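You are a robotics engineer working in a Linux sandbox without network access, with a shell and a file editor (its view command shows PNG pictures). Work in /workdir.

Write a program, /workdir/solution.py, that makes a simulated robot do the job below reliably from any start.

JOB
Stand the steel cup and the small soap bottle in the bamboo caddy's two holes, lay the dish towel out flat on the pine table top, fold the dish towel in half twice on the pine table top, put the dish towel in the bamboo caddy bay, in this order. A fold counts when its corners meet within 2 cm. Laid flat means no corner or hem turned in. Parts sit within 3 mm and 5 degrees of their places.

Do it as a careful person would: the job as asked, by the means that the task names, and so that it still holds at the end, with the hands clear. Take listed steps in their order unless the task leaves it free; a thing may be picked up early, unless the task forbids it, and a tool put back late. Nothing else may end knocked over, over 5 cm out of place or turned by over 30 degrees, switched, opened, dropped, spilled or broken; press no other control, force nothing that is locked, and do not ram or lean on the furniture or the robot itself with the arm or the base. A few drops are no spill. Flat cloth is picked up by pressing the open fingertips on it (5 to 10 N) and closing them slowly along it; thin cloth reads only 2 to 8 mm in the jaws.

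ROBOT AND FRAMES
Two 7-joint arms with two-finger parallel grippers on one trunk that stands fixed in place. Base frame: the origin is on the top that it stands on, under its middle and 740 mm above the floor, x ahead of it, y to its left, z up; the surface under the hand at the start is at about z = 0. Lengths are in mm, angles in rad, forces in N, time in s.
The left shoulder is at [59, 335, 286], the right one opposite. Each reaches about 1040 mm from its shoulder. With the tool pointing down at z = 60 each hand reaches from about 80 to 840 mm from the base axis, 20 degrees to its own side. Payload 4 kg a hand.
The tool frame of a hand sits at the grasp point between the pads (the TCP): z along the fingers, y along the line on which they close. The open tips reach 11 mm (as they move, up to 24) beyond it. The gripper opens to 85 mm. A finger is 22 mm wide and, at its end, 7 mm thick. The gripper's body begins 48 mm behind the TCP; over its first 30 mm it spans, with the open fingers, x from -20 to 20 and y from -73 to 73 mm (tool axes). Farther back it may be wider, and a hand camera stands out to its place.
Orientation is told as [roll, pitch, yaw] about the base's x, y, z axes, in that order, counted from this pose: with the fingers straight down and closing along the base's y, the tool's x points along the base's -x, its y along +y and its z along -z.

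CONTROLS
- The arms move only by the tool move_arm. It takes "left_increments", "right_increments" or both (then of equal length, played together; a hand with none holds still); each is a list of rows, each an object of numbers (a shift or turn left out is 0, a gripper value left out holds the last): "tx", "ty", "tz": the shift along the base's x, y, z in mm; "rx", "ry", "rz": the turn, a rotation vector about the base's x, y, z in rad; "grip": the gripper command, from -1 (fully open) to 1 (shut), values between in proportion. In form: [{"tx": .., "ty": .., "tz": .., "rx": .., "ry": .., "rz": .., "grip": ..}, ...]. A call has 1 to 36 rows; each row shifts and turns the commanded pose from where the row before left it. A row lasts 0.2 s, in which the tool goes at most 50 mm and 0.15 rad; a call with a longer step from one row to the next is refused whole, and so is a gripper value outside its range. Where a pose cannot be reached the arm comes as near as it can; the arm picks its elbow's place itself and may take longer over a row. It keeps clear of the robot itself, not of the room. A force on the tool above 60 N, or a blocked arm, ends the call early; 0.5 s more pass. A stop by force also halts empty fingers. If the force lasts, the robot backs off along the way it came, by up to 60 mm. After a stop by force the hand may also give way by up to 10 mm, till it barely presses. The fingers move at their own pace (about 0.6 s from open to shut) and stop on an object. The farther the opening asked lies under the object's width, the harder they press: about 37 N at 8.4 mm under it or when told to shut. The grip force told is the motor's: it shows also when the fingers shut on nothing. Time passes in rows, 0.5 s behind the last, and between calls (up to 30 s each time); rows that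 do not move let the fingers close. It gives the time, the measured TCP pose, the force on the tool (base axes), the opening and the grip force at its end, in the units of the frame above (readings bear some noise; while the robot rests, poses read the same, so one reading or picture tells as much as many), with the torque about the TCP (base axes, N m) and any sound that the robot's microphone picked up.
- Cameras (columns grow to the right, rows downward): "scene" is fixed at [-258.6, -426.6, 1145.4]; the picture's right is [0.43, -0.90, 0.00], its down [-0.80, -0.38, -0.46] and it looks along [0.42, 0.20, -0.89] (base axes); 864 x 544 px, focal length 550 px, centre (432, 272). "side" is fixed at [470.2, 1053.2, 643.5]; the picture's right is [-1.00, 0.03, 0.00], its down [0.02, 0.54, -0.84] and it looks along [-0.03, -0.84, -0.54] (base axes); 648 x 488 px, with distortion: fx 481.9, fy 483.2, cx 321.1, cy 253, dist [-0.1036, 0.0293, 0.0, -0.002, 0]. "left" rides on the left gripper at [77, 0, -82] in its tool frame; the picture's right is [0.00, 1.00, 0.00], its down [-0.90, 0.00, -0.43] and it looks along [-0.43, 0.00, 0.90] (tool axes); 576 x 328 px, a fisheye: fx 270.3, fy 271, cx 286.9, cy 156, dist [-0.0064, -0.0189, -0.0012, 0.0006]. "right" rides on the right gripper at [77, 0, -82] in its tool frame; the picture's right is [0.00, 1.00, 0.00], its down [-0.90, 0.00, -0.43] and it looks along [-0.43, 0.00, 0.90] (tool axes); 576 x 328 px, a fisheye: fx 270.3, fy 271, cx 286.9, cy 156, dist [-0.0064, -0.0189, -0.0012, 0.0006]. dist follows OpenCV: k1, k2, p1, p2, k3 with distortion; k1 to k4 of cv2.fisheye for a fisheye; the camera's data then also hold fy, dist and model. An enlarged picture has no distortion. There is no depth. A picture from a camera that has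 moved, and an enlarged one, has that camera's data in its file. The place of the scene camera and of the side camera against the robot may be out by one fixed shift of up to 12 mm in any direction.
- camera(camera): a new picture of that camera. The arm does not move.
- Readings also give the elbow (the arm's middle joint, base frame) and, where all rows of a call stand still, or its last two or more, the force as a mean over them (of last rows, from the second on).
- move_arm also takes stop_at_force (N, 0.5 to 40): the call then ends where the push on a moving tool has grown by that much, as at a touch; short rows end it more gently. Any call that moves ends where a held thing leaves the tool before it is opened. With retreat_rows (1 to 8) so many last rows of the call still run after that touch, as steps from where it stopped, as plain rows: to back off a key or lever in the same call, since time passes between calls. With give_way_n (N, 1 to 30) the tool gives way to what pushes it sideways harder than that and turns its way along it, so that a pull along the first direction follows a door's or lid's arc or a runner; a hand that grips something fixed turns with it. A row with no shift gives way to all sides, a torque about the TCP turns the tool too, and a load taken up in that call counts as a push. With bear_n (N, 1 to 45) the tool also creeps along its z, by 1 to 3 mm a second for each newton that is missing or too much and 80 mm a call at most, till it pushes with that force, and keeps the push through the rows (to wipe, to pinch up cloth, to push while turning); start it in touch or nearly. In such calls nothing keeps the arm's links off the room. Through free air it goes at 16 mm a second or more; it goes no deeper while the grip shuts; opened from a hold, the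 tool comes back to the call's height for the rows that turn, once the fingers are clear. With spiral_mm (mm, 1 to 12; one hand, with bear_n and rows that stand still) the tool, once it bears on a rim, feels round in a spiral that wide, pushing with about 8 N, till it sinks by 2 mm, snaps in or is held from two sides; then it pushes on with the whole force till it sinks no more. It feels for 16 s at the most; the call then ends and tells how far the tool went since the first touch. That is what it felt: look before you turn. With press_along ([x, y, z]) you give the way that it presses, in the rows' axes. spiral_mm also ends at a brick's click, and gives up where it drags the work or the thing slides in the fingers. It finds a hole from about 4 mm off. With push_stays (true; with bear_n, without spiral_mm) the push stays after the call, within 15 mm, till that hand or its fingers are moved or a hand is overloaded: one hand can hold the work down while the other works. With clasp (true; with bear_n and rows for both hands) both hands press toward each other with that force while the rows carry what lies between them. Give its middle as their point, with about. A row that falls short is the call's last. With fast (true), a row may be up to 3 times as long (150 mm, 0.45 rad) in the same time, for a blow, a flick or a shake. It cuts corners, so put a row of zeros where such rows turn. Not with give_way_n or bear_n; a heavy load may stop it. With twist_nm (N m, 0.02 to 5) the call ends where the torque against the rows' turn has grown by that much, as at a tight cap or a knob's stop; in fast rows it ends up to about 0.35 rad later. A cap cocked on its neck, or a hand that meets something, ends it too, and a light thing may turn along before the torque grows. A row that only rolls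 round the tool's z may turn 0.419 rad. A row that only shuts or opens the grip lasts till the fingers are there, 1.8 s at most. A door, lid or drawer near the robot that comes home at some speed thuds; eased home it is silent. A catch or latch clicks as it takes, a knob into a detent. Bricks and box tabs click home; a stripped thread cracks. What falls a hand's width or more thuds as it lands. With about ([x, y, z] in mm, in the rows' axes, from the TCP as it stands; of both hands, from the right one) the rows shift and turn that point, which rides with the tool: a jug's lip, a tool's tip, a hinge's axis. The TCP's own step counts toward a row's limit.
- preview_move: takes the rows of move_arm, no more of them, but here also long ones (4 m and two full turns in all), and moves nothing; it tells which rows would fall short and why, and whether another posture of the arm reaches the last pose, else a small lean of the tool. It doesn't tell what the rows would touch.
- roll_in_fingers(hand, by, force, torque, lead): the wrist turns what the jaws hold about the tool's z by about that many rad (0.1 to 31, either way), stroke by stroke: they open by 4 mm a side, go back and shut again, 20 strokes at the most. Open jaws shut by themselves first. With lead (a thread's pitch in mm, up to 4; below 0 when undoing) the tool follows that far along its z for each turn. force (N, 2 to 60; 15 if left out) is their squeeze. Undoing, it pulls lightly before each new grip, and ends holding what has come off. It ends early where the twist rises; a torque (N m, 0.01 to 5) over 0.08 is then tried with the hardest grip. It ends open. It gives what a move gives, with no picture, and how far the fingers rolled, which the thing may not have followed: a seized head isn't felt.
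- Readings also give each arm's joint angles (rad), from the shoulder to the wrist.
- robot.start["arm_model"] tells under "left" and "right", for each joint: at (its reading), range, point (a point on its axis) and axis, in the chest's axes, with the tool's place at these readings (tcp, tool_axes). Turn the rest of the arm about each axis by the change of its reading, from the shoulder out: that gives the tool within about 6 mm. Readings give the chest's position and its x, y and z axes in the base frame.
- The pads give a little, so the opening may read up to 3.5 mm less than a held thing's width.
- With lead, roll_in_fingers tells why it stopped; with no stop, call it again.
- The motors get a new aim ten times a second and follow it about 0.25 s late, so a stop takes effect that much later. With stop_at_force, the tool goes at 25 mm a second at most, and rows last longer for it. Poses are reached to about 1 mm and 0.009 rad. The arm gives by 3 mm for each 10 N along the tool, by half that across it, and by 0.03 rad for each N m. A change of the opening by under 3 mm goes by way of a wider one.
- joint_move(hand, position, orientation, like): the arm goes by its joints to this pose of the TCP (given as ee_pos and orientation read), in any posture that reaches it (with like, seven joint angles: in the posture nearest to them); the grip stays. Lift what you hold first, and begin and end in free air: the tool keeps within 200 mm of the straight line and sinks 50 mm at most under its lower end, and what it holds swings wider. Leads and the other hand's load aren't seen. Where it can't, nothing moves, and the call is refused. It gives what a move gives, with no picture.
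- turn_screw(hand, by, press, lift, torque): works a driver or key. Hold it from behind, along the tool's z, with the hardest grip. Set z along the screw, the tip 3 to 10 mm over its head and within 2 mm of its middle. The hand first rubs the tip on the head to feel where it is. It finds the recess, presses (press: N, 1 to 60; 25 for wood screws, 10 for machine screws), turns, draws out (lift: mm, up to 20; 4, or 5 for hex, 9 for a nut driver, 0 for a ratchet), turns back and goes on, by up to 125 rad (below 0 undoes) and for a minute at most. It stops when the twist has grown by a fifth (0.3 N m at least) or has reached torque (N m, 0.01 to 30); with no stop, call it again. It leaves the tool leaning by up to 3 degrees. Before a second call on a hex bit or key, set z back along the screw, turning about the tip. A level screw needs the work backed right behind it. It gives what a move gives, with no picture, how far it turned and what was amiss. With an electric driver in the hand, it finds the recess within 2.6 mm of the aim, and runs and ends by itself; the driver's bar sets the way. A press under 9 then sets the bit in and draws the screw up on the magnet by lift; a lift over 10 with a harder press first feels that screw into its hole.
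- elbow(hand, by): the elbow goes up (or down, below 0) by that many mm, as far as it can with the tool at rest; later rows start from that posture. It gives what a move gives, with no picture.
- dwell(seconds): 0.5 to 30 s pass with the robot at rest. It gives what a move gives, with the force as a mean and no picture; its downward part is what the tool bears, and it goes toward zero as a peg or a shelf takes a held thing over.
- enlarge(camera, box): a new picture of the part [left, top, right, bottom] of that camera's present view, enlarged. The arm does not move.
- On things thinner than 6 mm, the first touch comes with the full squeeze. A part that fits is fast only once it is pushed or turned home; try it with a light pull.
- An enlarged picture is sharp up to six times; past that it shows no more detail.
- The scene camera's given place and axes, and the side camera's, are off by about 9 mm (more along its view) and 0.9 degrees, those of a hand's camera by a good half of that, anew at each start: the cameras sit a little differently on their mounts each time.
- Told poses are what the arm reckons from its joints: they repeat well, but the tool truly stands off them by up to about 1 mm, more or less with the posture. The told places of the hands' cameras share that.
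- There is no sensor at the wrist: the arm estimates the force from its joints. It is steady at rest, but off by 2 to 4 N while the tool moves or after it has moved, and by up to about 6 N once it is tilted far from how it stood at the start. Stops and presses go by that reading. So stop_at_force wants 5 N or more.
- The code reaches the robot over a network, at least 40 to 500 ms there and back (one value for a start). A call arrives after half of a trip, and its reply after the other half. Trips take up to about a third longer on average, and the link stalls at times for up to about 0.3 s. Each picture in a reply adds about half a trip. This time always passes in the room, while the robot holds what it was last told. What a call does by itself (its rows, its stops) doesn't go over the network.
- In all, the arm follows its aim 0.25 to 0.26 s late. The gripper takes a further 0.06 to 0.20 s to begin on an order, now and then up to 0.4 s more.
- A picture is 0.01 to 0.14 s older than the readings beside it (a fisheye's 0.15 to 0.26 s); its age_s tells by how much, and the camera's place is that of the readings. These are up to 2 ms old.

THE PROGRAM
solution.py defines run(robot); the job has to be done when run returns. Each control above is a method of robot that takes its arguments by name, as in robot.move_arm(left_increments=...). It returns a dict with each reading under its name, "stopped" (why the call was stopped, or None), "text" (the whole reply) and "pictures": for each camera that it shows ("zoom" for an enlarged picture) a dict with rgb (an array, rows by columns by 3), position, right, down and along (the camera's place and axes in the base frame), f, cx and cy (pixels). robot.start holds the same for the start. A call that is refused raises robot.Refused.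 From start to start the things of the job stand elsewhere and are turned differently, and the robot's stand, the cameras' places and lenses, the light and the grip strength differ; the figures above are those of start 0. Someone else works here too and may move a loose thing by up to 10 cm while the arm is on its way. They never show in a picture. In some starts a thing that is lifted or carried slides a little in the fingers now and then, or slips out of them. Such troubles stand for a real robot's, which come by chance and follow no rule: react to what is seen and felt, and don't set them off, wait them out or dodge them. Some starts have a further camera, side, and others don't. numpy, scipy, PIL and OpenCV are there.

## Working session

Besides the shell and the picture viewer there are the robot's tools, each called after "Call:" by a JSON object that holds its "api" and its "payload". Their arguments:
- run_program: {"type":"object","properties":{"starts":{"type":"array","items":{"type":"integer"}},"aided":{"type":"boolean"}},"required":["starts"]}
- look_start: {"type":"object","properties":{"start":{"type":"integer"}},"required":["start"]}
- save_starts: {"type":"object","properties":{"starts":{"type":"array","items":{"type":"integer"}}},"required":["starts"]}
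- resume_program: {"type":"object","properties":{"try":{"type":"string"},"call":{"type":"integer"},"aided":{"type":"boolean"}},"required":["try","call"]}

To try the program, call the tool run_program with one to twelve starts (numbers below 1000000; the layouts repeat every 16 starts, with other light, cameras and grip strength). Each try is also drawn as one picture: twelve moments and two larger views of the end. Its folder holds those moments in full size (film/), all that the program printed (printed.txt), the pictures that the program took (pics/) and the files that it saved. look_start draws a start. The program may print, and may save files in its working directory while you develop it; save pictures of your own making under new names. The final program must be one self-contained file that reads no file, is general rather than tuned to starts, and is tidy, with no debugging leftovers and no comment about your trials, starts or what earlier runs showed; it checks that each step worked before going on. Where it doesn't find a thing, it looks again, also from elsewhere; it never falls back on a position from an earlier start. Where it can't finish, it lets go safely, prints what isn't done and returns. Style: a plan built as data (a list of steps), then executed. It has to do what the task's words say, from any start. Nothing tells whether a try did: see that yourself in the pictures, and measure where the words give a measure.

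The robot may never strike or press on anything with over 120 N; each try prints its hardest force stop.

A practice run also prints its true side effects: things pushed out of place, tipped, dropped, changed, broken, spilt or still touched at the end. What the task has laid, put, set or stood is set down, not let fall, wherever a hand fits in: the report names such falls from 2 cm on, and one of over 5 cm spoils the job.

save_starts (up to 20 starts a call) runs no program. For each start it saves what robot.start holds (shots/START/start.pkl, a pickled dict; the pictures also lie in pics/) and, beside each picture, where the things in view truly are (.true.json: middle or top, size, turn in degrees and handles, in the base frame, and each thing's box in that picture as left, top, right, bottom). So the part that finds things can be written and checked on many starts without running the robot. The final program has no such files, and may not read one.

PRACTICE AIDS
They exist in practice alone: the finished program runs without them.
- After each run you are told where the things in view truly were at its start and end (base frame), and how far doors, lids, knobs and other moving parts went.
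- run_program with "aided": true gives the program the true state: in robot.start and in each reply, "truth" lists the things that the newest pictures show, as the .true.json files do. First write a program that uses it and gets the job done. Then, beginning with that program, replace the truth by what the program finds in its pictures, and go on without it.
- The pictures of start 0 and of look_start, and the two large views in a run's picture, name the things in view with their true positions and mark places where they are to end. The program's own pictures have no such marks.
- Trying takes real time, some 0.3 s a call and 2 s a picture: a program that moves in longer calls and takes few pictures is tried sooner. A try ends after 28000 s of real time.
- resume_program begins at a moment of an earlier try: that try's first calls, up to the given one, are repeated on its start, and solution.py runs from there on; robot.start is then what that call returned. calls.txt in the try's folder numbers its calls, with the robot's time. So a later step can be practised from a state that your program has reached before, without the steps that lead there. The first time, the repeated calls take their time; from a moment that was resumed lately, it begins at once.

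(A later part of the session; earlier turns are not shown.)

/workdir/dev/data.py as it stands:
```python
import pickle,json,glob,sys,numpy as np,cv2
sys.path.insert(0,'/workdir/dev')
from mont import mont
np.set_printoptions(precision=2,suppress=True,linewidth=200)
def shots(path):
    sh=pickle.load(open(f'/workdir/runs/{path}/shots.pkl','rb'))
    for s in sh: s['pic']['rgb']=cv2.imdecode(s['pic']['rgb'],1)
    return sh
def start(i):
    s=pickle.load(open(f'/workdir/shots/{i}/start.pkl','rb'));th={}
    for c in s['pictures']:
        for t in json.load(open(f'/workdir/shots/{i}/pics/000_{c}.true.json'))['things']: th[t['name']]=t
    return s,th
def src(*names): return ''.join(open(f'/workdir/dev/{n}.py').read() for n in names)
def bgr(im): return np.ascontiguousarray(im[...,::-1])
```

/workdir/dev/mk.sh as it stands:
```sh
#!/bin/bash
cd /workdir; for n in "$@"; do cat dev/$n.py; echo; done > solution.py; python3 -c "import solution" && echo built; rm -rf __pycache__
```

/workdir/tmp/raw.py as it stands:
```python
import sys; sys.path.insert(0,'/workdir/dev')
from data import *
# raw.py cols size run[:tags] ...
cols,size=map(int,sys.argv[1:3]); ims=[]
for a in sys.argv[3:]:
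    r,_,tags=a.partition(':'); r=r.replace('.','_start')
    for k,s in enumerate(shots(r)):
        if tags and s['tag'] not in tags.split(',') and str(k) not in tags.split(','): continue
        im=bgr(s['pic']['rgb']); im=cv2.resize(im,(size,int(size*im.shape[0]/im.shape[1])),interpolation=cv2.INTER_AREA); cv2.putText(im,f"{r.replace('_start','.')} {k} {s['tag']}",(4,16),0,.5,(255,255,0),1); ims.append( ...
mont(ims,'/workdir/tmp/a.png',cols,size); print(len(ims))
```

```bash
cd /workdir; cat dev/p0_head.py dev/p1_motion.py
```

```text
"""Stow the cup and the soap bottle in the caddy, then spread, fold and stow the dish towel.

Lengths are in mm and angles in rad, in the robot's base frame.
"""
from dataclasses import dataclass, field
from itertools import combinations, product

import cv2
import numpy as np
from scipy import ndimage
from scipy.optimize import least_squares, minimize
from scipy.spatial.transform import Rotation

HANDS = ("left", "right")
SIDES = {"left": 1.0, "right": -1.0}
UP, AHEAD = np.array([0.0, 0.0, 1.0]), np.array([1.0, 0.0])


class Trouble(Exception):
    """A step did not work out."""


# ---------------------------------------------------------------- geometry

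def unit(v):
    v = np.asarray(v, float)
    return v / np.maximum(np.linalg.norm(v, axis=-1, keepdims=True), 1e-9)


def dist(a, b):
    return float(np.linalg.norm(np.subtract(a, b)))


def at(xy, z):
    return np.array([xy[0], xy[1], z], float)


def bearing(v):
    return float(np.arctan2(v[1], v[0]))


def toward(angle):
    return np.array([np.cos(angle), np.sin(angle)])


def across(v):
    return np.array([-v[1], v[0]], float)


def wrap(angle):
    return (angle + np.pi) % (2 * np.pi) - np.pi


def turn(rotvec):
    return Rotation.from_rotvec(rotvec).as_matrix()


def turn_between(a, b):
    return Rotation.from_matrix(b @ np.swapaxes(a, -1, -2)).as_rotvec()


def grip_frame(heading, lean=0.0):
    """Fingers down, the camera's side at `heading`, the fingertips swung to that side by `lean`."""
    return turn(UP * heading) @ np.diag([1.0, -1.0, -1.0]) @ turn([0.0, lean, 0.0])


def tipped(frame, direction, angle):
    """The frame with its fingertips swung by `angle` toward a level direction."""
    return turn(at(across(unit(direction)), 0) * -angle) @ frame


@dataclass
class Pose:
    p: np.ndarray
    R: np.ndarray
    gap: float = None

    def shifted(self, by, gap=None):
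        return Pose(self.p + np.asarray(by, float), self.R, gap)

    def at_height(self, z, gap=None):
        return Pose(at(self.p, z), self.R, gap)


def steps_between(a, b, stride, swing):
    spin = np.linalg.norm(turn_between(a.R, b.R))
    return max(1, int(np.ceil(dist(a.p, b.p) / stride)), int(np.ceil(spin / swing)))


def blend(a, b, count):
    spin = turn_between(a.R, b.R)
    return [Pose(a.p + (b.p - a.p) * k / count, turn(spin * k / count) @ a.R, b.gap)
            for k in range(1, count + 1)]


def densify(path, stride=45.0, swing=0.2):
    dense = [path[0]]
    for a, b in zip(path, path[1:]):
        dense += blend(a, b, steps_between(a, b, stride, swing))
    return dense


# ---------------------------------------------------------------- the arms and the room

FULL_GAP = 85.0
MOST_TWIST = 1.9
JOINT_MARGINS = np.array([0.25, 0.25, 0.25, 0.04, 0.25, 0.2, 0.25])
HAND_BALLS = np.array([
    [0, 0, -68, 36], [0, 0, -110, 42], [0, 0, -160, 48], [0, 0, -215, 48], [0, 0, -265, 48],
    [77, 0, -86, 22], [45, 0, -115, 22], [55, 25, -165, 26], [55, -25, -165, 26],
    [0, -14, -40, 17], [0, 14, -40, 17], [0, -4, 6, 11], [0, 4, 6, 11]], float)
NO_LOAD = HAND_BALLS[0]
FINGER_SIDES = np.r_[np.zeros(len(HAND_BALLS) - 3), -1, 1, -1, 1]
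MAST_BALLS = np.array([[-0.27 * max(z - 130, 0), 0, z, 45] for z in range(40, 760, 70)]
                      + [[-113, 0, 830, 75]], float)


class Chain:
    """The kinematics of one arm, for many postures at once."""

    def __init__(self, model, chest):
        self.zero = np.array(model["at"])
        self.low, self.high = np.array(model["range"]).T
        self.points = np.array(model["point"]) + chest
        self.axes = unit(model["axis"])
        self.skew = np.cross(np.eye(3), self.axes[:, None, :])
        self.tcp = np.array(model["tcp"]) + chest
        self.tool = Rotation.from_matrix(np.array(model["tool_axes"]).T).as_matrix()
        self.load = NO_LOAD

    def forward(self, q):
        change = (q - self.zero)[..., None, None]
        local = np.eye(3) + np.sin(change) * self.skew + (1 - np.cos(change)) * (self.skew @ self.skew)
        R, shift = np.tile(np.eye(3), (len(q), 1, 1)), np.zeros((len(q), 3))
        points, axes = np.empty((2, len(q), 7, 3))
        for j, point in enumerate(self.points):
            points[:, j], axes[:, j] = R @ point + shift, R @ self.axes[j]
            R = R @ local[:, j]
            shift = points[:, j] - R @ point
        return points, axes, R @ self.tcp + shift, R @ self.tool

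    def solve(self, q, pose, rounds):
        """Least-norm steps toward a pose, as the arm takes them; gives postures and misses in mm."""
        for k in range(rounds + 1):
            points, axes, tcp, R = self.forward(q)
            error = np.hstack([(pose.p - tcp) / 1000, turn_between(R, pose.R)])
            if k == rounds:
                break
            J = np.concatenate([np.cross(axes, tcp[:, None] - points) / 1000, axes], axis=2)
            gram = np.swapaxes(J, 1, 2) @ J + 2e-4 * np.eye(6)
            step = (J @ np.linalg.solve(gram, error[..., None]))[..., 0]
            q = q + step / np.maximum(1, np.abs(step).max(axis=1, keepdims=True) / 0.5)
        return q, np.linalg.norm(error * [1000, 1000, 1000, 200, 200, 200], axis=1)

    def postures(self, pose):
        """Postures that reach a pose, with the elbow swung from one side over the top to the other."""
        shoulder, wrist = self.points[1], pose.p - dist(self.tcp, self.points[5]) * pose.R[:, 2]
        upper, fore = dist(self.points[3], shoulder), dist(self.points[5], self.points[3])
        line, span = unit(wrist - shoulder), dist(wrist, shoulder)
        along, top = (upper ** 2 - fore ** 2 + span ** 2) / (2 * span), unit(UP - line[2] * line)
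        around = toward(np.linspace(-1.4, 1.4, 29)).T @ [top, np.cross(line, top)]
        elbows = shoulder + along * line + np.sqrt(max(upper ** 2 - along ** 2, 1)) * around
        q = np.tile([0, 0.6, 0, 1.5, 0, 1.0, 0], (len(elbows), 1))
        for j in range(7):
            points, axes, _, R = self.forward(q)
            have, want = ((points[:, 3] - shoulder, elbows - shoulder), (points[:, 5] - points[:, 3], wrist - points[:, 3]),
                          (R[..., 2], pose.R[:, 2]), (R[..., 0], pose.R[:, 0]))[j // 2]
            have, want = np.cross(axes[:, j], have), np.cross(axes[:, j], want)
            q[:, j] += np.arctan2((np.cross(have, want) * axes[:, j]).sum(axis=1), (have * want).sum(axis=1))
        q, miss = self.solve(q, pose, 4)
        q = wrap(np.r_[q[miss < 1], q[miss < 1] * [1, -1, 1, 1, 1, 1, 1] + [np.pi, 0, np.pi, 0, 0, 0, 0]])
        return q[(self.slack(q) > 0) & (np.abs(q[:, 2]) < MOST_TWIST)]

    def slack(self, q):
        """How far the joints stay from where the arm begins to dodge their ends."""
        return (np.minimum(q - self.low, self.high - q) - JOINT_MARGINS).min(axis=1)

    def follow(self, q, poses):
        """The postures that the arm passes along poses (poses, postures, joints), and its worst misses."""
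        trail, miss = [], 0
        for pose in poses:
            q, off = self.solve(q, pose, 2)
            trail.append(q)
            miss = np.maximum(miss, off)
        return np.array(trail), miss

    def balls(self, q, gap):
        """Balls that cover the arm and its load: middles (postures, balls, 3) and radii; the last four are the fingers."""
        points, _, tcp, R = self.forward(q)
        shoulder, elbow, wrist = points[:, 1], points[:, 3], points[:, 5]
        links = [shoulder + (elbow - shoulder) * k for k in (0.4, 0.6, 0.8, 1.0)]
        links += [elbow + (wrist - elbow) * k for k in (0.25, 0.5, 0.75, 1.0)]
        parts = np.r_[[self.load], HAND_BALLS]
        hand = parts[:, :3] + np.reshape(gap, (-1, 1, 1)) / 2 * FINGER_SIDES[:, None] * [0, 1, 0]
        middles = np.concatenate([np.stack(links, 1), tcp[:, None] + hand @ np.swapaxes(R, 1, 2)], axis=1)
        return middles, np.r_[52, 52, 54, 58, 52, 48, 48, 54, parts[:, 3]]


@dataclass
class Room:
    """The two walls at the table, the wall cabinet with its lamp over it, and what stands on it."""
    back: float
    right: float
    things: dict = field(default_factory=dict)

    CABINET_DEPTH, CABINET_HEIGHT = 402.0, 676.0
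    LAMP_FROM_WALL, LAMP_HALF, LAMP_HEIGHT = 360.0, 25.0, 660.0
    DOOR_FROM_CORNER, DOOR_FRAME = 630.0, 30.0

    def clearance(self, middles, radii, but=None):
        x, y, z = np.moveaxis(middles, -1, 0)
        under, before = self.CABINET_HEIGHT - z, self.back - self.CABINET_DEPTH - x
        beside, behind = y - self.right - self.DOOR_FRAME, x - self.back + self.DOOR_FROM_CORNER
        lamp = outside(self.LAMP_HEIGHT - z, np.abs(self.back - self.LAMP_FROM_WALL - x) - self.LAMP_HALF)
        gaps = [self.back - x, y - self.right, outside(under, before), outside(beside, behind), lamp]
        for middle, axis, half, rounding, top in (self.things[name] for name in self.things if name != but):
            off = middles[..., :2] - middle
            level = outside(np.abs(off @ axis) - half[0], np.abs(off @ across(axis)) - half[1]) - rounding
            gaps.append(outside(level, z - top))
        free = np.min(gaps, axis=0) - radii
        free[:, :-4] = np.minimum(free[:, :-4], z[:, :-4] - radii[:-4])
        return free.min(axis=1)

    def put(self, name, middle, top, half=(0, 0), axis=(1, 0), rounding=0.0):
        self.things[name] = (np.array(middle[:2], float), np.array(axis, float), half, rounding, top)


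def outside(a, b):
    """The signed distance from a corner whose faces lie at the signed distances a and b."""
    return np.hypot(np.maximum(a, 0), np.maximum(b, 0)) + np.minimum(np.maximum(a, b), 0)


def ball_gap(middles, radii, others, other_radii):
    apart = np.linalg.norm(middles[..., :, None, :] - others[..., None, :, :], axis=-1)
    return (apart - radii[:, None] - other_radii).min(axis=(-1, -2))


class Body:
    """Moves the two arms and keeps them clear of the room."""

    def __init__(self, robot):
        self.robot, self.state, self.room, self.target = robot, robot.start, None, None
        chest = np.array(robot.start["chest position"])
        self.chains = {hand: Chain(robot.start["arm_model"][hand], chest) for hand in HANDS}
        self.random = np.random.default_rng(0)

    def pose(self, hand):
        R = Rotation.from_euler("xyz", self.state[hand + "_orientation"]).as_matrix() @ np.diag([-1.0, 1, -1])
        return Pose(np.array(self.state[hand + "_ee_pos"], float), R)

    def joints(self, hand):
        return np.array([self.state[hand + "_joint angles"]], float)

    def gap(self, hand):
        return self.state[hand + "_finger_gap"]

    def force(self, hand):
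        return np.array(self.state[hand + "_wrist_force"], float)

    def call(self, control, **arguments):
        try:
            self.state = getattr(self.robot, control)(**arguments)
        except self.robot.Refused as refusal:
            raise Trouble(f"{control} was refused: {refusal}") from refusal
        return self.state["stopped"]

    def balls(self, hand):
        return self.chains[hand].balls(self.joints(hand), self.gap(hand))

    def clearance(self, hand, q, gap=None, alone=False):
        """How far an arm keeps from the room, the mast and, unless `alone`, the other arm and the thing it is after."""
        middles, radii = self.chains[hand].balls(q, self.gap(hand) if gap is None else gap)
        free = np.minimum(self.room.clearance(middles, radii, self.target if alone else None),
                          ball_gap(middles, radii, MAST_BALLS[:, :3], MAST_BALLS[:, 3]) - 10)
        if not alone:
            free = np.minimum(free, ball_gap(middles, radii, *self.balls(other_hand(hand))) - 10)
        return free

    def gaps(self, hand, poses):
        gaps = [self.gap(hand)]
        for pose in poses:
            gaps.append(gaps[-1] if pose.gap is None else pose.gap)
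        return np.array(gaps[1:], float)

    def rate(self, hand, q, path, later=()):
        """The merit of each posture for a path, and for poses to come `later`, when the other arm has moved.

        Below zero it will not do.
        """
        chain, poses = self.chains[hand], densify([*path, *later])
        trail, miss = chain.follow(q, poses)
        flat, gaps = trail.reshape(-1, 7), np.repeat(self.gaps(hand, poses), len(q))
        now = len(densify(path)) * len(q)
        free = self.clearance(hand, flat[:now], gaps[:now])
        if later:
            free = np.r_[free, self.clearance(hand, flat[now:], gaps[now:], alone=True)]
        points, _, tcp, _ = chain.forward(flat)
        own_side = SIDES[hand] * points[:, 3, 1] - np.minimum(SIDES[hand] * tcp[:, 1] - 120, 190)
        merit = np.min([free, own_side, 600 * chain.slack(flat)], axis=0).reshape(trail.shape[:2]).min(axis=0)
        return np.minimum(np.minimum(merit, 150 - 50 * miss), 40.0)

    def best_posture(self, hand, path, later=()):
        q = self.chains[hand].postures(path[0])
        if not len(q):
            return -1000.0, None
        merit = self.rate(hand, q, path, later)
        best = np.argmax(merit - 2 * np.abs(q[:, 2]) - 2 * np.abs(q - self.joints(hand)).sum(axis=1))
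        return float(merit[best]), q[best]

    def choose(self, hand, plans, enough=20.0):
        """Of plans (path, later poses, ...), the first that leaves enough room, or else the roomiest."""
        best = (0.0, None)
        for plan in plans:
            merit = self.best_posture(hand, *plan[:2])[0]
            if merit > best[0]:
                best = (merit, plan)
            if merit >= enough:
                break
        return best[1]

    def go_to_any(self, hand, poses):
        """Go to one of these poses, if possible to one of the first few by a straight move; False if to none."""
        poses = list(poses)
        for pose in poses[:32]:
            if self.can_glide(hand, [pose], (), 12.0):
                self.move({hand: [pose]}, rest=2)
                return True
        plan = self.choose(hand, (([pose], ()) for pose in poses))
        if plan:
            self.reach(hand, *plan)
        return plan is not None

    def reach(self, hand, path, later=()):
        """Go through free air to the start of a path, in a posture that suits all of it."""
        merit, goal = self.best_posture(hand, path, later)
        if merit < 0:
            raise Trouble(f"the {hand} hand has no room at {np.round(path[0].p)}")
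        if not self.can_glide(hand, path, later, min(merit, 20.0) - 3):
            self.swing(hand, goal)
        self.move({hand: path[:1]}, rest=2)

    def can_glide(self, hand, path, later, merit):
        """Whether a straight move of the tool is clear and leaves a posture that suits the path."""
        here, q = self.pose(hand), self.joints(hand)
        if np.linalg.norm(turn_between(here.R, path[0].R)) > 2.6:
            return False
        if self.rate(hand, q, [here, path[0]])[0] < max(min(merit, self.clearance(hand, q)[0] - 3), 0):
            return False
        q = self.chains[hand].follow(q, densify([here, path[0]]))[0][-1]
        return self.rate(hand, q, path, later)[0] >= max(merit, 0) and abs(q[0, 2]) < MOST_TWIST

    def swing(self, hand, goal):
        """Go by the joints to a posture; where the robot declines a way, try another."""
        for attempt in range(6):
            try:
                for q in self.route(hand, self.joints(hand)[0], goal, detour=attempt > 0):
                    _, _, tcp, R = self.chains[hand].forward(q[None])
                    angles = Rotation.from_matrix(R[0] @ np.diag([-1.0, 1, -1])).as_euler("xyz")
                    stopped = self.call("joint_move", hand=hand, position=tcp[0].tolist(),
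                                        orientation=angles.tolist(), like=q.tolist())
                    if stopped or np.abs(self.joints(hand) - q).max() > 0.35:
                        raise Trouble(f"the {hand} arm left its way: {stopped}")
                return
            except Trouble:
                if attempt == 5:
                    raise

    def route(self, hand, start, goal, detour):
        """Postures to pass on a clear way between two postures, the goal included."""
        chain, ends = self.chains[hand], np.array([start, goal])
        at_ends, lowest = self.clearance(hand, ends) - 3, min(*chain.forward(ends)[2][:, 2], 90.0) - 5

        def clear(a, b, margin, steps=12):
            trail = np.linspace(*np.broadcast_arrays(a, b), steps, axis=1).reshape(-1, 7)
            needed = np.minimum((at_ends + 12 * np.linalg.norm(trail[:, None] - ends, axis=-1)).min(axis=1), margin)
            good = (self.clearance(hand, trail) >= needed) & (chain.forward(trail)[2][:, 2] >= lowest)
            return good.reshape(-1, steps).all(axis=1)

        if not detour and clear(ends[:1], ends[1:], 15, 24)[0]:
            return self.hops(chain, start, goal)
        for spread, count, margin in ((0.25, 100, 15), (0.5, 300, 15), (0.3, 300, 5), (0.7, 800, 5), (0.5, 800, 0)):
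            vias = start + (goal - start) * self.random.random((count, 1)) + spread * self.random.normal(size=(count, 7))
            vias = np.clip(vias, chain.low + JOINT_MARGINS, chain.high - JOINT_MARGINS)
            vias = vias[clear(vias, vias, margin, 1)]
            firsts, lasts = (vias[clear(end, vias, margin)] for end in ends)
            ways = np.array([(start, a, b, goal) for a, b in product(firsts[:100], lasts[:100])]).reshape(-1, 4, 7)
            legs = np.linalg.norm(np.diff(ways, axis=1), axis=-1)
            ways = ways[np.argsort((legs + (legs > 0)).sum(axis=1))[:300]]
            for way in ways[clear(ways[:, 1], ways[:, 2], margin)]:
                if clear(way[:-1], way[1:], margin - 3, 30).all():
                    return [q for a, b in zip(way, way[1:]) if dist(a, b) for q in self.hops(chain, a, b)]
        raise Trouble(f"the {hand} arm finds no clear way")

    @staticmethod
    def hops(chain, a, b):
        """Cuts a straight way of the joints into hops over which the tool strays little."""
        for count in range(1, 9):
            tcp = chain.forward(np.linspace(a, b, 2 * count + 1))[2]
            if np.linalg.norm(tcp[1::2] - (tcp[:-1:2] + tcp[2::2]) / 2, axis=1).max() < 45:
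                break
        return list(np.linspace(a, b, count + 1)[1:])

    def lay_out(self, paths, stride=45.0, swing=0.14):
        """The poses of both hands, row by row, from where they stand."""
        poses = {hand: [self.pose(hand)] for hand in paths}
        for goals in zip(*paths.values()):
            count = max(steps_between(poses[hand][-1], goal, stride, swing) for hand, goal in zip(paths, goals))
            for hand, goal in zip(paths, goals):
                poses[hand] += blend(poses[hand][-1], goal, count)
        return poses

    def snag(self, hand, poses):
        """Why a hand cannot go along these poses, if there is a reason."""
        trail, miss = self.chains[hand].follow(self.joints(hand), poses)
        free = self.clearance(hand, trail[:, 0], self.gaps(hand, poses), alone=True)
        if miss[0] > 8:
            return f"the {hand} hand would fall short"
        if free.min() < min(free[0], 0) - 4:
            return f"the {hand} arm would touch something near {np.round(poses[np.argmin(free)].p)}"
        return None

    def objection(self, poses):
        """Why the hands should not go along these poses, if there is a reason."""
        balls = {hand: self.balls(hand) for hand in HANDS}
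        for hand, way in poses.items():
            snag = self.snag(hand, way)
            if snag:
                return snag
            trail = self.chains[hand].follow(self.joints(hand), way)[0]
            balls[hand] = self.chains[hand].balls(trail[:, 0], self.gaps(hand, way))
        apart = ball_gap(*balls["left"], *balls["right"])
        return "the arms would meet" if apart.min() < min(apart[0], 8) - 4 else None

    def try_moves(self, ways, count=None, **options):
        """Leads each hand along the first `count` poses of the first of its ways that is clear; False if one has none."""
        paths = {hand: next((path for path in ways[hand] if not self.snag(hand, densify([self.pose(hand), *path]))), None)
                 for hand in ways}
        if not all(paths.values()) or self.objection(self.lay_out(paths)):
            return False
        self.move({hand: path[:count] for hand, path in paths.items()}, **options)
        return True

    def move_somehow(self, choices, count=None, **options):
        """Makes the first of these moves that can be made."""
        if not any(self.try_moves(ways, count, **options) for ways in choices):
            raise Trouble("the arms have no room to go on")

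    def move(self, paths, stride=45.0, swing=0.14, rest=0, **options):
        """Lead one hand or both through poses; tells why the move was stopped, if it was."""
        poses = self.lay_out(paths, stride, swing)
        objection = self.objection(poses)
        if objection:
            raise Trouble(objection)
        rows = {hand: [row_between(a, b) for a, b in zip(way, way[1:])] + [{"tx": 0.0}] * rest
                for hand, way in poses.items()}
        stopped = self.play(rows, **options)
        if not options:
            if stopped:
                raise Trouble(stopped)
            for hand, way in poses.items():
                if dist(self.pose(hand).p, way[-1].p) > 12:
                    raise Trouble(f"the {hand} hand fell short of {np.round(way[-1].p)}")
        return stopped

    def play(self, rows, **options):
        for first in range(0, len(next(iter(rows.values()))), 36):
            chunk = {hand + "_increments": r[first:first + 36] for hand, r in rows.items()}
            stopped = self.call("move_arm", **chunk, **options)
            if stopped:
                return stopped
        return None

    def set_gap(self, hands, gap):
        self.play({hand: [{"grip": grip_for(gap)}] for hand in hands})


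def row_between(a, b):
    row = dict(zip(("tx", "ty", "tz", "rx", "ry", "rz"), np.r_[b.p - a.p, turn_between(a.R, b.R)].tolist()))
    return row if b.gap is None else {**row, "grip": grip_for(b.gap)}


def tip_reach(gap):
    """How far the fingertips reach beyond the TCP."""
    return 11 + 13.5 * np.sqrt(1 - np.clip(gap / FULL_GAP, 0, 1) ** 2)


def grip_for(gap):
    return float(np.clip(1 - 2 * gap / FULL_GAP, -1, 1))


def other_hand(hand):
    return HANDS[1 - HANDS.index(hand)]
```

```bash
cd /workdir/tmp; python raw.py 4 400 029.131:mid1l,mid1r,land1,fold1,mid2,land2,fold2,grip3,land3,stow3 029.143:mid2,land2,fold2,grip3,land3,stow3
```

```text
16
```

View /workdir/tmp/a.png

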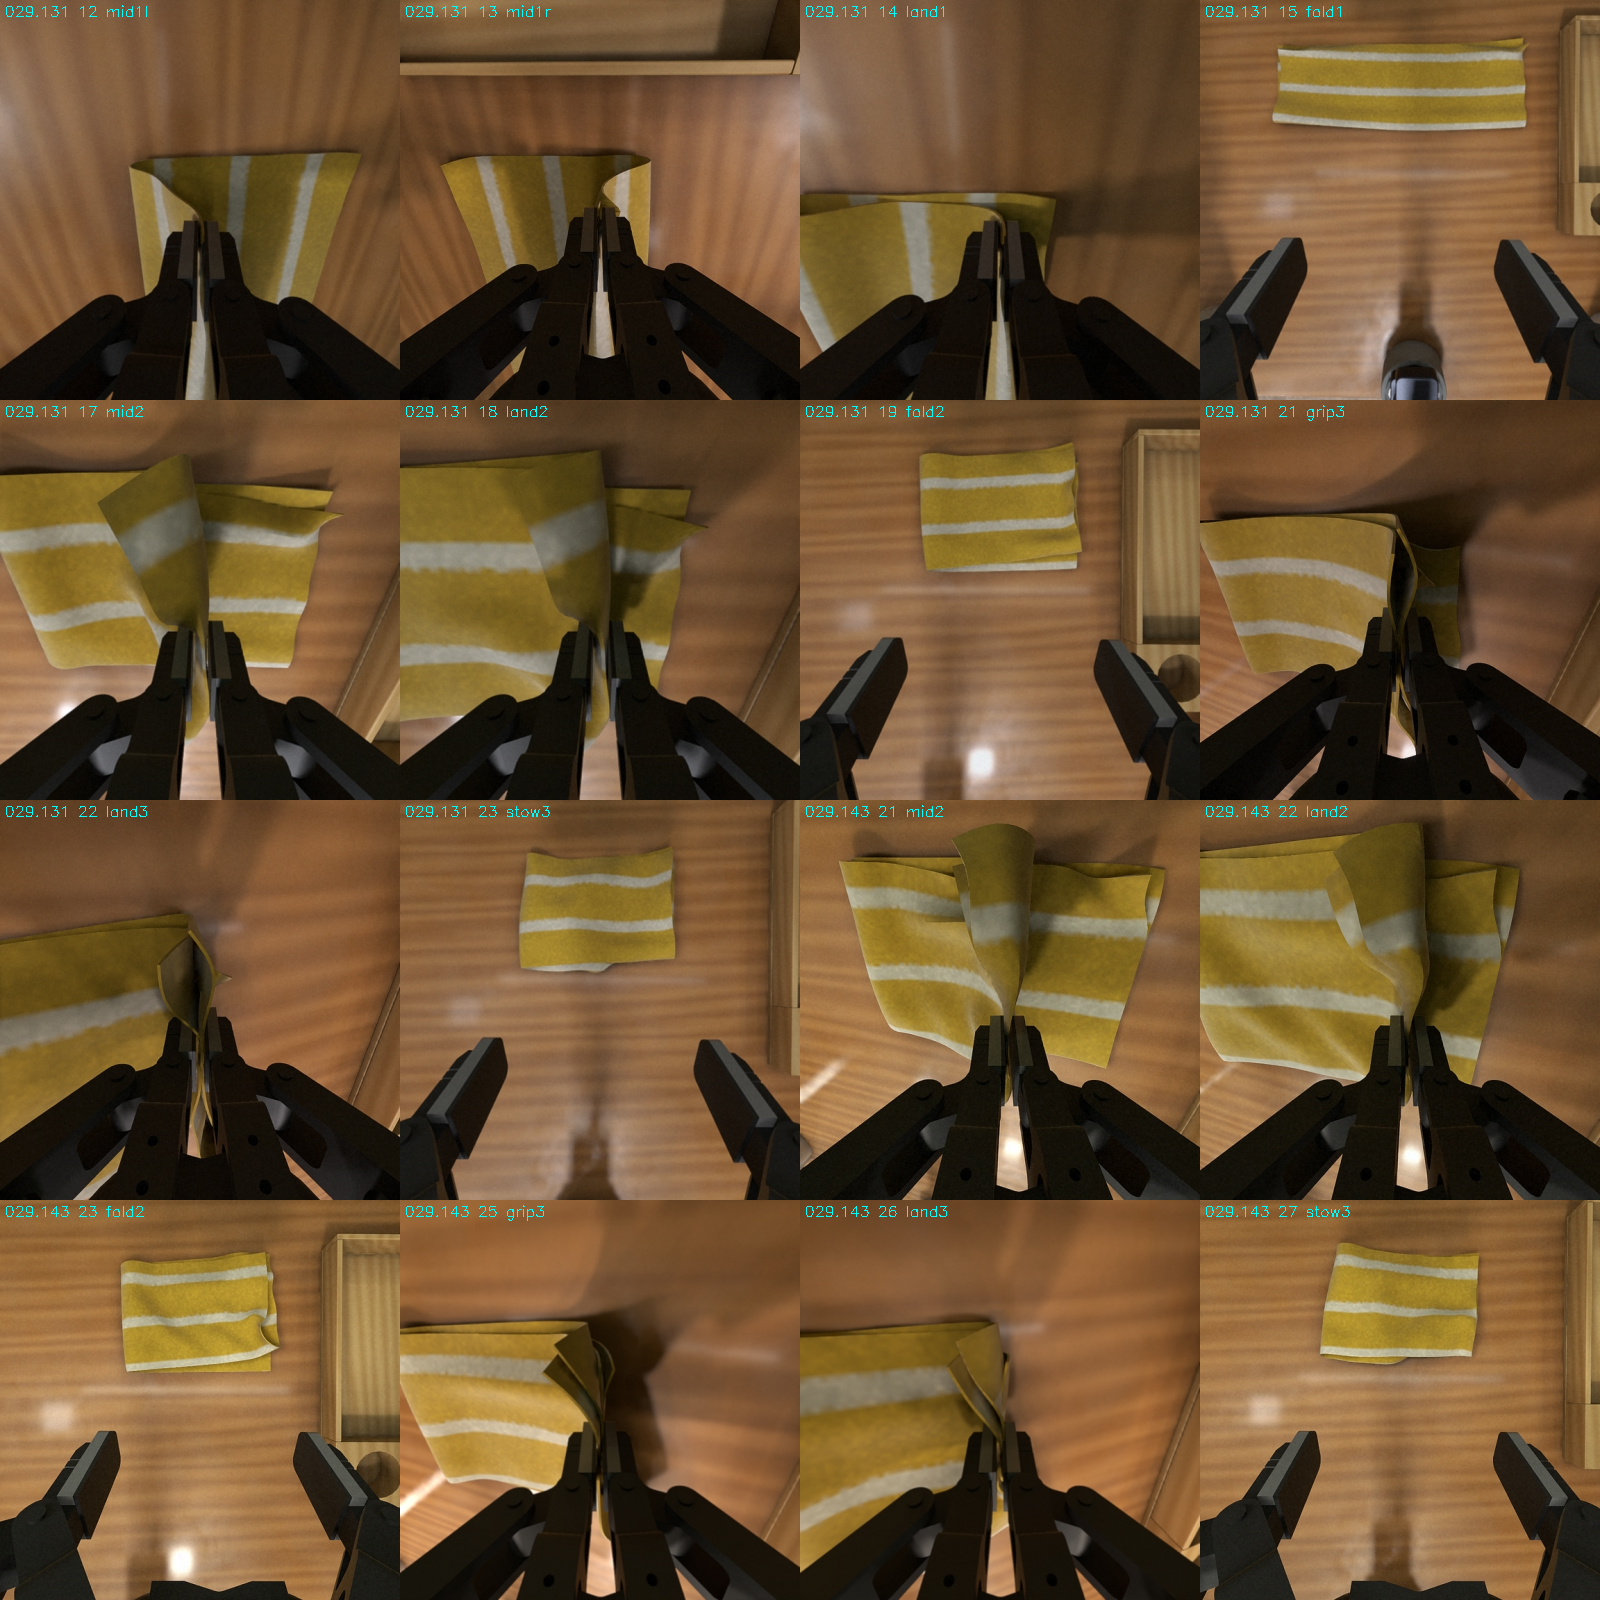

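```bash
cd /workdir; cat dev/b.sh; sed -n 88,100p runs/029_start131/calls.txt | cut -c1-120; cat dev/p5_eyes.py
```

```text
#!/bin/bash
cd /workdir; dev/mk.sh p0_head p1_motion p2_view p3_find p4_cloth p5_eyes p6_vessel p7_towel devlib xlib "$@"
88 207.6 s move_arm
89 207.6 s enlarge
90 209.4 s move_arm
91 209.4 s enlarge
92 211.6 s move_arm
93 213.2 s move_arm
94 215.2 s move_arm
95 215.3 s enlarge
96 218.5 s move_arm
97 221.7 s move_arm
98 222.4 s move_arm
99 223.1 s move_arm
100 225.0 s move_arm
# ---------------------------------------------------------------- looking

HEADINGS = (0.0, 0.5, -0.5, 1.0, -1.0, 1.5, -1.5, 2.0, -2.0)


class Eyes:
    """Takes pictures with the hands' cameras."""

    def __init__(self, body):
        self.body = body
        self.offsets = {hand: [] for hand in HANDS}
        height, width = body.robot.start["pictures"]["left"]["rgb"].shape[:2]
        self.box = [(width - height) // 2, 0, (width + height) // 2, height]

    def picture(self, hand):
        body, offsets = self.body, self.offsets[hand]
        view = View(body.robot.enlarge(camera=hand, box=self.box)["pictures"]["zoom"], gap=body.gap(hand))
        if len(offsets) < 3 and view.gap > FULL_GAP - 2:
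            offset = mount_offset(view)
            if offset is not None:
                offsets.append(offset)
        view.mount(self.offset(hand))
        return view

    def first_views(self):
        """The hands' wide pictures from the start."""
        for hand in HANDS:
            self.picture(hand)
        return [View(self.body.robot.start["pictures"][hand], self.offset(hand), self.body.gap(hand)) for hand in HANDS]

    def offset(self, hand):
        return np.median(self.offsets[hand], axis=0) if self.offsets[hand] else np.zeros(6)

    def look_round(self, hand, spot, height):
        """A picture from above, taken from the side that leaves the arm most at ease."""
        shoulder = self.body.chains[hand].points[1, :2]
        headings = sorted(np.arange(-np.pi, np.pi, np.pi / 8),
                          key=lambda h: abs(dist(spot - (0.3 * height + 170) * toward(h), shoulder) - 430))
        return self.look(hand, spot, height, headings[:8])

    def look(self, hand, spot, height, headings=HEADINGS):
        """A picture from above, with the spot in the middle of what the fingers leave free."""
        def poses():
            for tilt, z in ((0.0, height), (-0.25, height), (0.25, height), (0.0, 0.8 * height)):
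                for heading in headings:
                    R = grip_frame(heading, CAMERA_TILT + tilt)
                    camera = at(spot - z * np.tan(0.29 + tilt) * toward(heading), z)
                    yield Pose(camera - R @ CAMERA_PLACE, R, FULL_GAP)

        if not self.body.go_to_any(hand, poses()):
            raise Trouble(f"the {hand} hand cannot look at {np.round(spot)}")
        return self.picture(hand)


SEARCH_SPOTS = ((-330, 230), (-600, 130), (-120, 170), (-480, 330), (-330, 520), (-680, 260), (-330, 90))


class Site:
    """What is known of the room, the caddy and the vessels; SEARCH_SPOTS count from the room's corner."""

    def __init__(self, body, eyes):
        self.body, self.eyes = body, eyes
        self.caddy, self.empty, self.views = None, [CUP, BOTTLE], []
        self.places, self.lost_near = {}, {}

    def survey(self):
        """Finds the walls, then the caddy and the vessels."""
        body = self.body
        if not self.views:
            self.views = [(view, 4) for view in self.eyes.first_views()]
        self.views.append((View(body.robot.camera(camera="scene")["pictures"]["scene"]), 0.4))
        walls = find_walls(self.views)
        if None in walls:
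            raise Trouble("the walls behind the table do not show")
        body.room = Room(walls[0] - 12, walls[1] + 15)
        for hand, chain in body.chains.items():
            body.room.put(hand + " pillar", chain.points[1], chain.points[1, 2] + 55, rounding=50)
        views = self.search(lambda: self.caddy and len(self.places) == 2)
        walls = find_walls(self.views + [(view, 8) for view in views])
        body.room.back, body.room.right = walls[0] - 8, walls[1] + 8
        self.inspect_caddy()

    def search(self, found, near=()):
        """Looks from place after place for the caddy and for the vessels that are missing, till `found()`."""
        room, views = self.body.room, []
        for spot in [*near, *(np.add(spot, (room.back, room.right)) for spot in SEARCH_SPOTS)]:
            try:
                views.append(self.eyes.look_round("right", spot, 360))
            except Trouble:
                continue
            for vessel in self.empty:
                place = None if vessel in self.places else find_vessel(views[-1], vessel, room)
                if place is not None:
                    self.note_vessel(vessel, place)
            if not self.caddy:
                self.note_caddy(find_caddy(views))
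            if found():
                return views
        missing = [vessel.name for vessel in self.empty if vessel not in self.places] + ["caddy"] * (not self.caddy)
        raise Trouble("not found: " + ", ".join(missing))

    def note_vessel(self, vessel, place, foot=0.0):
        if place is None:
            self.lost_near[vessel] = self.places.pop(vessel)
        else:
            self.places[vessel] = place
            self.body.room.put(vessel.name, place, foot + vessel.height, rounding=vessel.radius)

    def note_caddy(self, caddy):
        if caddy:
            self.caddy = caddy
            self.body.room.put("caddy", caddy.middle, CADDY_TOP, CADDY_HALF, toward(caddy.yaw))
            for vessel in {CUP, BOTTLE} - set(self.empty):
                self.note_vessel(vessel, caddy.place(vessel.hole), CADDY_FLOOR)

    def locate(self, vessel):
        if vessel not in self.places:
            self.search(lambda: vessel in self.places, [self.lost_near[vessel]])
            self.inspect_caddy()
        return self.places[vessel]

    def confirm_in_hole(self, vessel):
        """Looks whether a vessel stands in its hole."""
        self.empty.remove(vessel)
        self.note_caddy(self.caddy)
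        try:
            view, hole = self.inspect_caddy(), self.caddy.place(vessel.hole)
            seen = fit_vessel(view, vessel, hole, 9, CADDY_FLOOR)
            note("confirm", vessel.name, seen is not None and seen - hole)
            if seen is None or dist(seen, hole) > 6:
                raise Trouble(f"the {vessel.name} is not in its hole")
        except Trouble:
            self.empty.append(vessel)
            self.note_vessel(vessel, None)
            raise

    def inspect_caddy(self):
        """Takes the caddy's exact place afresh; gives the picture that shows it."""
        for local, height in (((-110, 0), 280), ((-40, 0), 380), ((-100, 0), 330), ((40, 0), 400)):
            view = self.eyes.look_round("right", self.caddy.place(local), height)
            caddy = fit_caddy(view, self.caddy, self.empty)
            if not caddy:
                self.note_caddy(find_caddy([view], None if len(self.empty) == 2 else self.caddy.yaw))
                caddy = fit_caddy(view, self.caddy, self.empty)
            if caddy:
                self.note_caddy(caddy)
                return view
        raise Trouble("the caddy's edges do not show")
```

```bash
cd /workdir; cat dev/p4_cloth.py; cat tmp/n.sh; cat tmp/m8.py; cat dev/mock.py
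```

```text
# ---------------------------------------------------------------- seeing the towel

TOWEL_LENGTH, TOWEL_WIDTH = 411.0, 291.0
STRIPE_INSETS, STRIPE_HALF, STRIPE_PITCH = (21.0, 34.0), 7.0, 59.0


@dataclass
class Corner:
    """A corner of the towel; `long` and `short` run along its hems, and `blunt` of its point is missing."""
    p: np.ndarray
    long: np.ndarray
    short: np.ndarray
    score: float = 0.0
    blunt: float = 0.0
    sharp: float = 0.0


class Cloth:
    """The towel as seen from above: maps of where it is, and of its white stripes."""

    def __init__(self, views, room, z=2.0):
        self.grid = grid = Grid((60, room.right), (room.back + 12, room.right + 1260), 1.5)
        cover, white, core, weight = np.zeros((4,) + grid.xy.shape[:2], np.float32)
        for view in views:
            yellow, strength, _ = tints(view.rgb)
            free = view.read(cv2.erode(view.free(), np.ones((5, 5)), borderValue=0), grid.level(z))
            free = (free > 0.99) * np.maximum(-unit(grid.level(z) - view.position)[..., 2], 0) ** 4
            free = (free / np.maximum(view.position[2], 50) ** 2).astype(np.float32)
            pale = ramp(strength, 0.75, 0.45)
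            yellow = yellow + 0.15 * ramp(blur(view.rgb[..., 1], 0.8), 215, 240)
            cover += free * view.read(ramp(yellow - 0.02 - 0.16 * ramp(strength, 0.3, 1.1), -0.04, 0.08), grid.level(z))
            white += free * view.read(pale, grid.level(z))
            core += free * view.read(ramp(yellow, 0.25, 0.35) * (1 - pale), grid.level(z))
            weight += free
        self.seen = (weight > 0).astype(np.float32)
        cover, white, core = (layer / np.maximum(weight, 1e-12) for layer in (cover, white, core))
        core = ndimage.binary_opening(core > 0.5, np.ones((3, 3)))
        near = cv2.distanceTransform((~core).astype(np.uint8), cv2.DIST_L2, 3) * grid.step < 18
        labels, count = ndimage.label(ndimage.binary_opening((cover > 0.5) & near, np.ones((3, 3))))
        sizes = np.bincount(labels[core], minlength=count + 1)[1:]
        self.mask = ndimage.binary_fill_holes(labels == 1 + np.argmax(sizes)) if count else labels > 0
        self.area = self.mask.sum() * grid.step ** 2
        self.cover = np.where(ndimage.binary_erosion(self.mask, iterations=2), 1,
                              cover * ndimage.binary_dilation(self.mask, iterations=2)).astype(np.float32)
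        self.white = white * self.cover

    def middle(self):
        return self.grid.xy[self.mask].mean(axis=0)

    def outline(self):
        contour = max(cv2.findContours(self.mask.astype(np.uint8), cv2.RETR_EXTERNAL, cv2.CHAIN_APPROX_NONE)[0], key=len)
        return self.grid.place(contour[:, 0, ::-1])

    def cut_off(self):
        """The points of the outline beyond which nothing was seen."""
        outline = self.outline()
        inside = outline[:, 0] < self.grid.xy[-1, 0, 0] - 20
        return outline[inside & (self.grid.read(cv2.erode(self.seen, np.ones((7, 7))), outline) < 0.5)]

    def around(self, place, radius):
        return self.mask & (np.linalg.norm(self.grid.xy - place, axis=-1) < radius)

    def grain(self, region):
        """The direction in which the stripes mostly run in a region."""
        inside = region & ndimage.binary_erosion(self.mask, iterations=3)
        along_x, along_y = (slope[inside] for slope in np.gradient(blur(self.white, 1.5)))
        return across(toward(np.angle(((along_x + 1j * along_y) ** 2).sum()) / 2))

    def tips(self):
        """The pointed places of the outline, each taken for a corner."""
        outline, tips = self.outline(), []
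        crowd = self.grid.read(cv2.filter2D(self.cover, -1, disc(24, self.grid.step)), outline)
        pointed = (crowd < 0.42) & (crowd <= ndimage.minimum_filter1d(crowd, 25, mode="wrap"))
        for tip, share in sorted(zip(outline[pointed], crowd[pointed]), key=lambda pair: pair[1]):
            if all(dist(tip, other.p) > 25 for other in tips):
                near = self.around(tip, 50)
                inward, long = self.grid.xy[near].mean(axis=0) - tip, self.grain(near)
                long, short = (np.copysign(1, way @ inward) * way for way in (long, across(long)))
                corner = self.squared(tip, long, short)
                tips.append(corner if dist(corner.p, tip) < 25 else Corner(tip, long, short))
                tips[-1].sharp = float(0.42 - share)
        return tips

    def hems(self):
        """Pairs of tips, the left one first, each with a merit that tells how like the ends of a long hem they look."""
        found = []
        for pair in combinations(sorted(self.tips(), key=lambda tip: -tip.p[1]), 2):
            span = pair[1].p - pair[0].p
            excess, ends = np.linalg.norm(span) - TOWEL_LENGTH - 10, []
            merit = -max(excess / 17, -excess / 150)
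            for tip, long in zip(pair, (unit(span), -unit(span))):
                agrees = max(tip.long @ long, 0) ** 2
                merit += agrees * (1 + 3 * tip.score) + 3 * tip.sharp
                short = np.copysign(1, across(long) @ (tip.long + tip.short)) * across(long)
                ends.append(tip if agrees > 0.75 else Corner(tip.p, long, short))
            if np.linalg.norm(span) > 220:
                found.append((merit, ends))
        return found

    def sides(self):
        """The four outermost tips, as two pairs that share a long side, the nearer pair and the left tips first."""
        outline, long = self.outline(), self.grain(self.mask)
        long = long * np.sign(-long[1])
        return [[self.squared(outline[np.argmin(outline @ (along + short))], along, short) for along in (long, -long)]
                for short in (across(long), -across(long))]

    def squared(self, tip, long, short):
        """The corner in which the two edges beside a tip meet, scored by the stripes next to it."""
        outline, lines = self.outline(), []
        off = outline - tip
        for along, aside in ((long, short), (short, long)):
            points = outline[(off @ along > 24) & (off @ along < 85) & (np.abs(off @ aside) < 0.5 * (off @ along) + 8)]
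            if len(points) >= 10:
                line = cv2.fitLine(points.astype(np.float32), cv2.DIST_HUBER, 0, 0.01, 0.01)[:, 0].astype(float)
                lines.append((line[2:], line[:2] * np.sign(line[:2] @ along)))
        if len(lines) < 2 or abs(lines[0][1] @ lines[1][1]) > 0.6:
            return Corner(tip, long, short)
        (a, long), (b, short) = lines
        p = a + long * ((b - a) @ across(short)) / (long @ across(short))
        blunt = ((outline - p) @ unit(long + short))[np.linalg.norm(outline - p, axis=1) < 60].min(initial=60)
        score = max(self.striped(p, long, short, inset + shift, 112)
                    for inset in STRIPE_INSETS for shift in (-3, -1.5, 0, 1.5, 3))
        return Corner(p, long, short, score, float(blunt))

    def striped(self, p, long, short, inset, depth):
        """How well the stripes beside a corner match those of a hem that lies flat, from 0 to 1."""
        u, v = np.arange(14, 42, 3.0), np.arange(1, depth, 1.0)
        white = self.grid.read(self.white, p + u[:, None, None] * long + v[:, None] * short).mean(axis=0)
        wanted = np.abs((v - inset + STRIPE_PITCH / 2) % STRIPE_PITCH - STRIPE_PITCH / 2) < STRIPE_HALF
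        return float(np.minimum(white, wanted).sum() / np.maximum(white, wanted).sum())

    def edge_at(self, place, outward):
        """Where the outline crosses the line through a place, farthest in this direction."""
        outline = self.outline()
        off = outline - place
        return place + outward * (off @ outward)[np.abs(off @ across(outward)) < 10].max(initial=0.0)

    def shift_to(self, later, place, radius=45.0, most=14.0, stripes=False):
        """How the outline near a place, and the stripes if asked, have shifted in a later look; None if not found again."""
        if later.area < 300:
            return None
        shifts, misses = Grid((-most, -most), (most + 1, most + 1), 1.0).xy.reshape(-1, 2), []
        for then, now in ((self.mask, later.mask), (self.white > 0.5, later.white > 0.5))[:1 + stripes]:
            points = self.grid.xy[then ^ ndimage.binary_erosion(then)]
            points = points[np.linalg.norm(points - place, axis=1) < radius]
            points = points[later.grid.read(cv2.erode(later.seen, np.ones((9, 9))), points) > 0.5]
            away = ndimage.distance_transform_edt(now == ndimage.binary_erosion(now), later.grid.step)
            misses += [later.grid.read(np.minimum(away, 8).astype(np.float32), point + shifts) for point in points]
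        if len(misses) < 12:
            return np.zeros(2)
        misses = np.mean(misses, axis=0) + 0.5 * np.linalg.norm(shifts, axis=1) / most
        return shifts[np.argmin(misses)] if misses.min() < 4.5 else None

    def box(self):
        """The middle, the length and the width of the smallest rectangle round the towel, and the direction of its length."""
        middle, size, angle = cv2.minAreaRect(self.outline().astype(np.float32))
        along = toward(np.radians(angle + 90 * (size[1] > size[0])))
        return np.array(middle), max(size), min(size), along * np.copysign(1, -along[1])
#!/bin/bash
# brief notes: n.sh run starts...
r=$1; shift; for s in "$@"; do echo "## $s"; grep -v -E '^(gap|   A|taut|hang)' runs/${r}_start$s/notes.txt | sed -E 's/^== ([a-z0-9]+) call ([0-9]+) [0-9]+ .* o ([0-9.]+) .*/\n\1@\2 \3/; s/^take (.)[a-z]+ \[[^]]*\] /\1 /; s/spread/s/' | tr '\n' '~' | sed 's/~~/\n/g; s/~/; /g' | tr -s ' '; echo; done
exec(open('/workdir/tmp/m7.py').read().split("for i in eval")[0])
for i in eval(sys.argv[1]):
    m=Mock(i); x,t=setup(m); variants(x); home=t.home; S=Spreader(t); out=[]; peek=lambda *a:None; C={}
    x.own=lambda:np.array(C['c'],float)
    def st(mid,a,L,W,c=None): ST.update(mid=np.array(mid,float),a=a,L=L,W=W); t.spot=ST['mid']; C['c']=c; return t.survey()
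    X0,Y0=home; flat=(home+[157,0],np.pi/2,411,291)
    def lay(k): assert S.lay(st(*flat).sides()[k]),'no plan'
    def f2(f,c): st(home+[113,0],np.pi/2,411,146,c); f(x,t)
    def cr(bay): st(home+[113,-60],np.pi/2,206,146,[[X0+186,Y0-160,1]]*4); carry(x,t,bay,3)
    steps=dict(lay=lambda:lay(0),S=lambda:(st(*flat,[[X0+185,0,1]]*4),fold_s(x,t,S)),C=lambda:(st(*flat,[[X0+12,0,1]]*4),fold_c(x,t)),
        f2c=lambda:f2(fold2_c,[[X0+186,Y0-205,1]]*4),f2s=lambda:f2(fold2_s,[[X0+186,Y0-135,1]]*4),c3=lambda:cr(False),h=lambda:heights(x,t),c5=lambda:cr(True))
    for k,f in steps.items():
        t0,c0=m.t,time.process_time()
        try: f(); out.append(f'{k} {m.t-t0:.0f}/{time.process_time()-c0:.0f}')
        except (Trouble,AssertionError) as e:
            out.append(f'{k} FAIL {e}')
            try: t.let_go()
            except Trouble as e: out.append(f'letgo {e}')
    print(i,home,' | '.join(out),flush=True)
import sys; sys.path.insert(0,'/workdir/dev')
from data import *
exec(open('/workdir/solution.py').read())
class Mock:
    class Refused(Exception): pass
    def __init__(s,i):
        s.start,s.th=start(i); s.start=dict(s.start,truth=list(s.th.values())); s.s={k:v for k,v in s.start.items() if k not in('pictures',)}; s.t=0; s.swings=0
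        s.ch={h:Chain(s.start['arm_model'][h],np.array(s.start['chest position'])) for h in HANDS}
        for h in HANDS: s.put(h,np.array([s.s[h+'_joint angles']]))
    def put(s,h,q):
        _,_,p,R=s.ch[h].forward(q); s.s[h+'_joint angles']=q[0].tolist(); s.s[h+'_ee_pos']=p[0].tolist(); s.s[h+'_orientation']=Rotation.from_matrix(R[0]@np.diag([-1.,1,-1])).as_euler('xyz').tolist()
    def out(s,stopped=None): s.s['stopped']=stopped; s.s['time_s']=round(s.t,1); return dict(s.s)
    def move_arm(s,**kw):
        st=None
        for h in HANDS:
            rows=kw.get(h+'_increments') or []; assert len(rows)<=36; q=np.array([s.s[h+'_joint angles']]); _,_,p,R=s.ch[h].forward(q); p,R=p[0],R[0]
            for r in rows:
                d=np.array([r.get(k,0) for k in('tx','ty','tz','rx','ry','rz')]); assert np.linalg.norm(d[:3])<=50*(3 if kw.get('fast') else 1) and np.linalg.norm(d[3:])<=.15*(3 if kw.get('fast') else 1),d
                p=p+d[:3]; R=turn(d[3:])@R; q,_=s.ch[h].solve(q,Pose(p,R),3)
                if 'grip' in r: s.s[h+'_finger_gap']=max((1-r['grip'])/2*85,2.0)
                if kw.get('stop_at_force') and p[2]+tip_reach(s.s[h+'_finger_gap'])*R[2,2]-8*abs(R[2,0])-(s.s[h+'_finger_gap']/2+5)*abs(R[2,1])<0: st='force'; break
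            s.put(h,q)
        s.t+=0.2*max(len(kw.get(h+'_increments') or []) for h in HANDS)+0.8
        return s.out(st)
    def joint_move(s,hand,position,orientation,like): s.put(hand,np.array([like])); s.t+=4; s.swings+=1; return s.out()
    def enlarge(s,**kw): return dict(pictures={'zoom':dict(rgb=np.zeros((4,4,3),np.uint8),f=1,cx=0,cy=0,position=[0,0,0],right=[1,0,0],down=[0,1,0],along=[0,0,1])})
    camera=enlarge
def why(b,hand,path,later=()):
    ch=b.chains[hand]; q=ch.postures(path[0])
    if not len(q): print('  no posture'); return
    m=b.rate(hand,q,path,later); k=np.argmax(m); poses=densify([*path,*later]); tr,miss=ch.follow(q[k:k+1],poses); tr=tr[:,0]; g=b.gaps(hand,poses)
    mid,r=ch.balls(tr,g); room=b.room.clearance(mid,r); i=np.argmin(room)
    per=[b.room.clearance(np.concatenate([mid[i:i+1,[j]*5]],1),r[[j]*5])[0] if j<len(r)-4 else 99 for j in range(len(r))]
    sl=ch.slack(tr); j=np.argmin(sl); jj=np.argmin(np.minimum(tr[j]-ch.low,ch.high-tr[j])-JOINT_MARGINS)
    print(f'  {hand} merit {m[k]:.0f} miss {miss[0]:.1f} room {room[i]:.0f} at {poses[i].p.round()} ball {np.argmin(per)} {mid[i,np.argmin(per)].round()} slack {600*sl[j]:.0f} j{jj+1} at {poses[j].p.round()} mast {ball_gap(mid,r,MAST_BALLS[:,:3],MAST_BALLS[:,3]).min()-10:.0f} other {ball_gap(mid,r,*b.balls(other_hand(hand)))[:len(densify(path))].min()-10:.0f} q0 {q[k].round(1)}')
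_choose=Body.choose
def choose(s,hand,plans,enough=20.):
    plans=list(plans); p=_choose(s,hand,plans,enough)
    if p is None:
        ms=[s.best_posture(hand,*pl[:2])[0] for pl in plans]; print()
        for k in np.argsort(ms)[::-1][:2]: why(s,hand,*plans[k][:2])
    return p
Body.choose=choose
```

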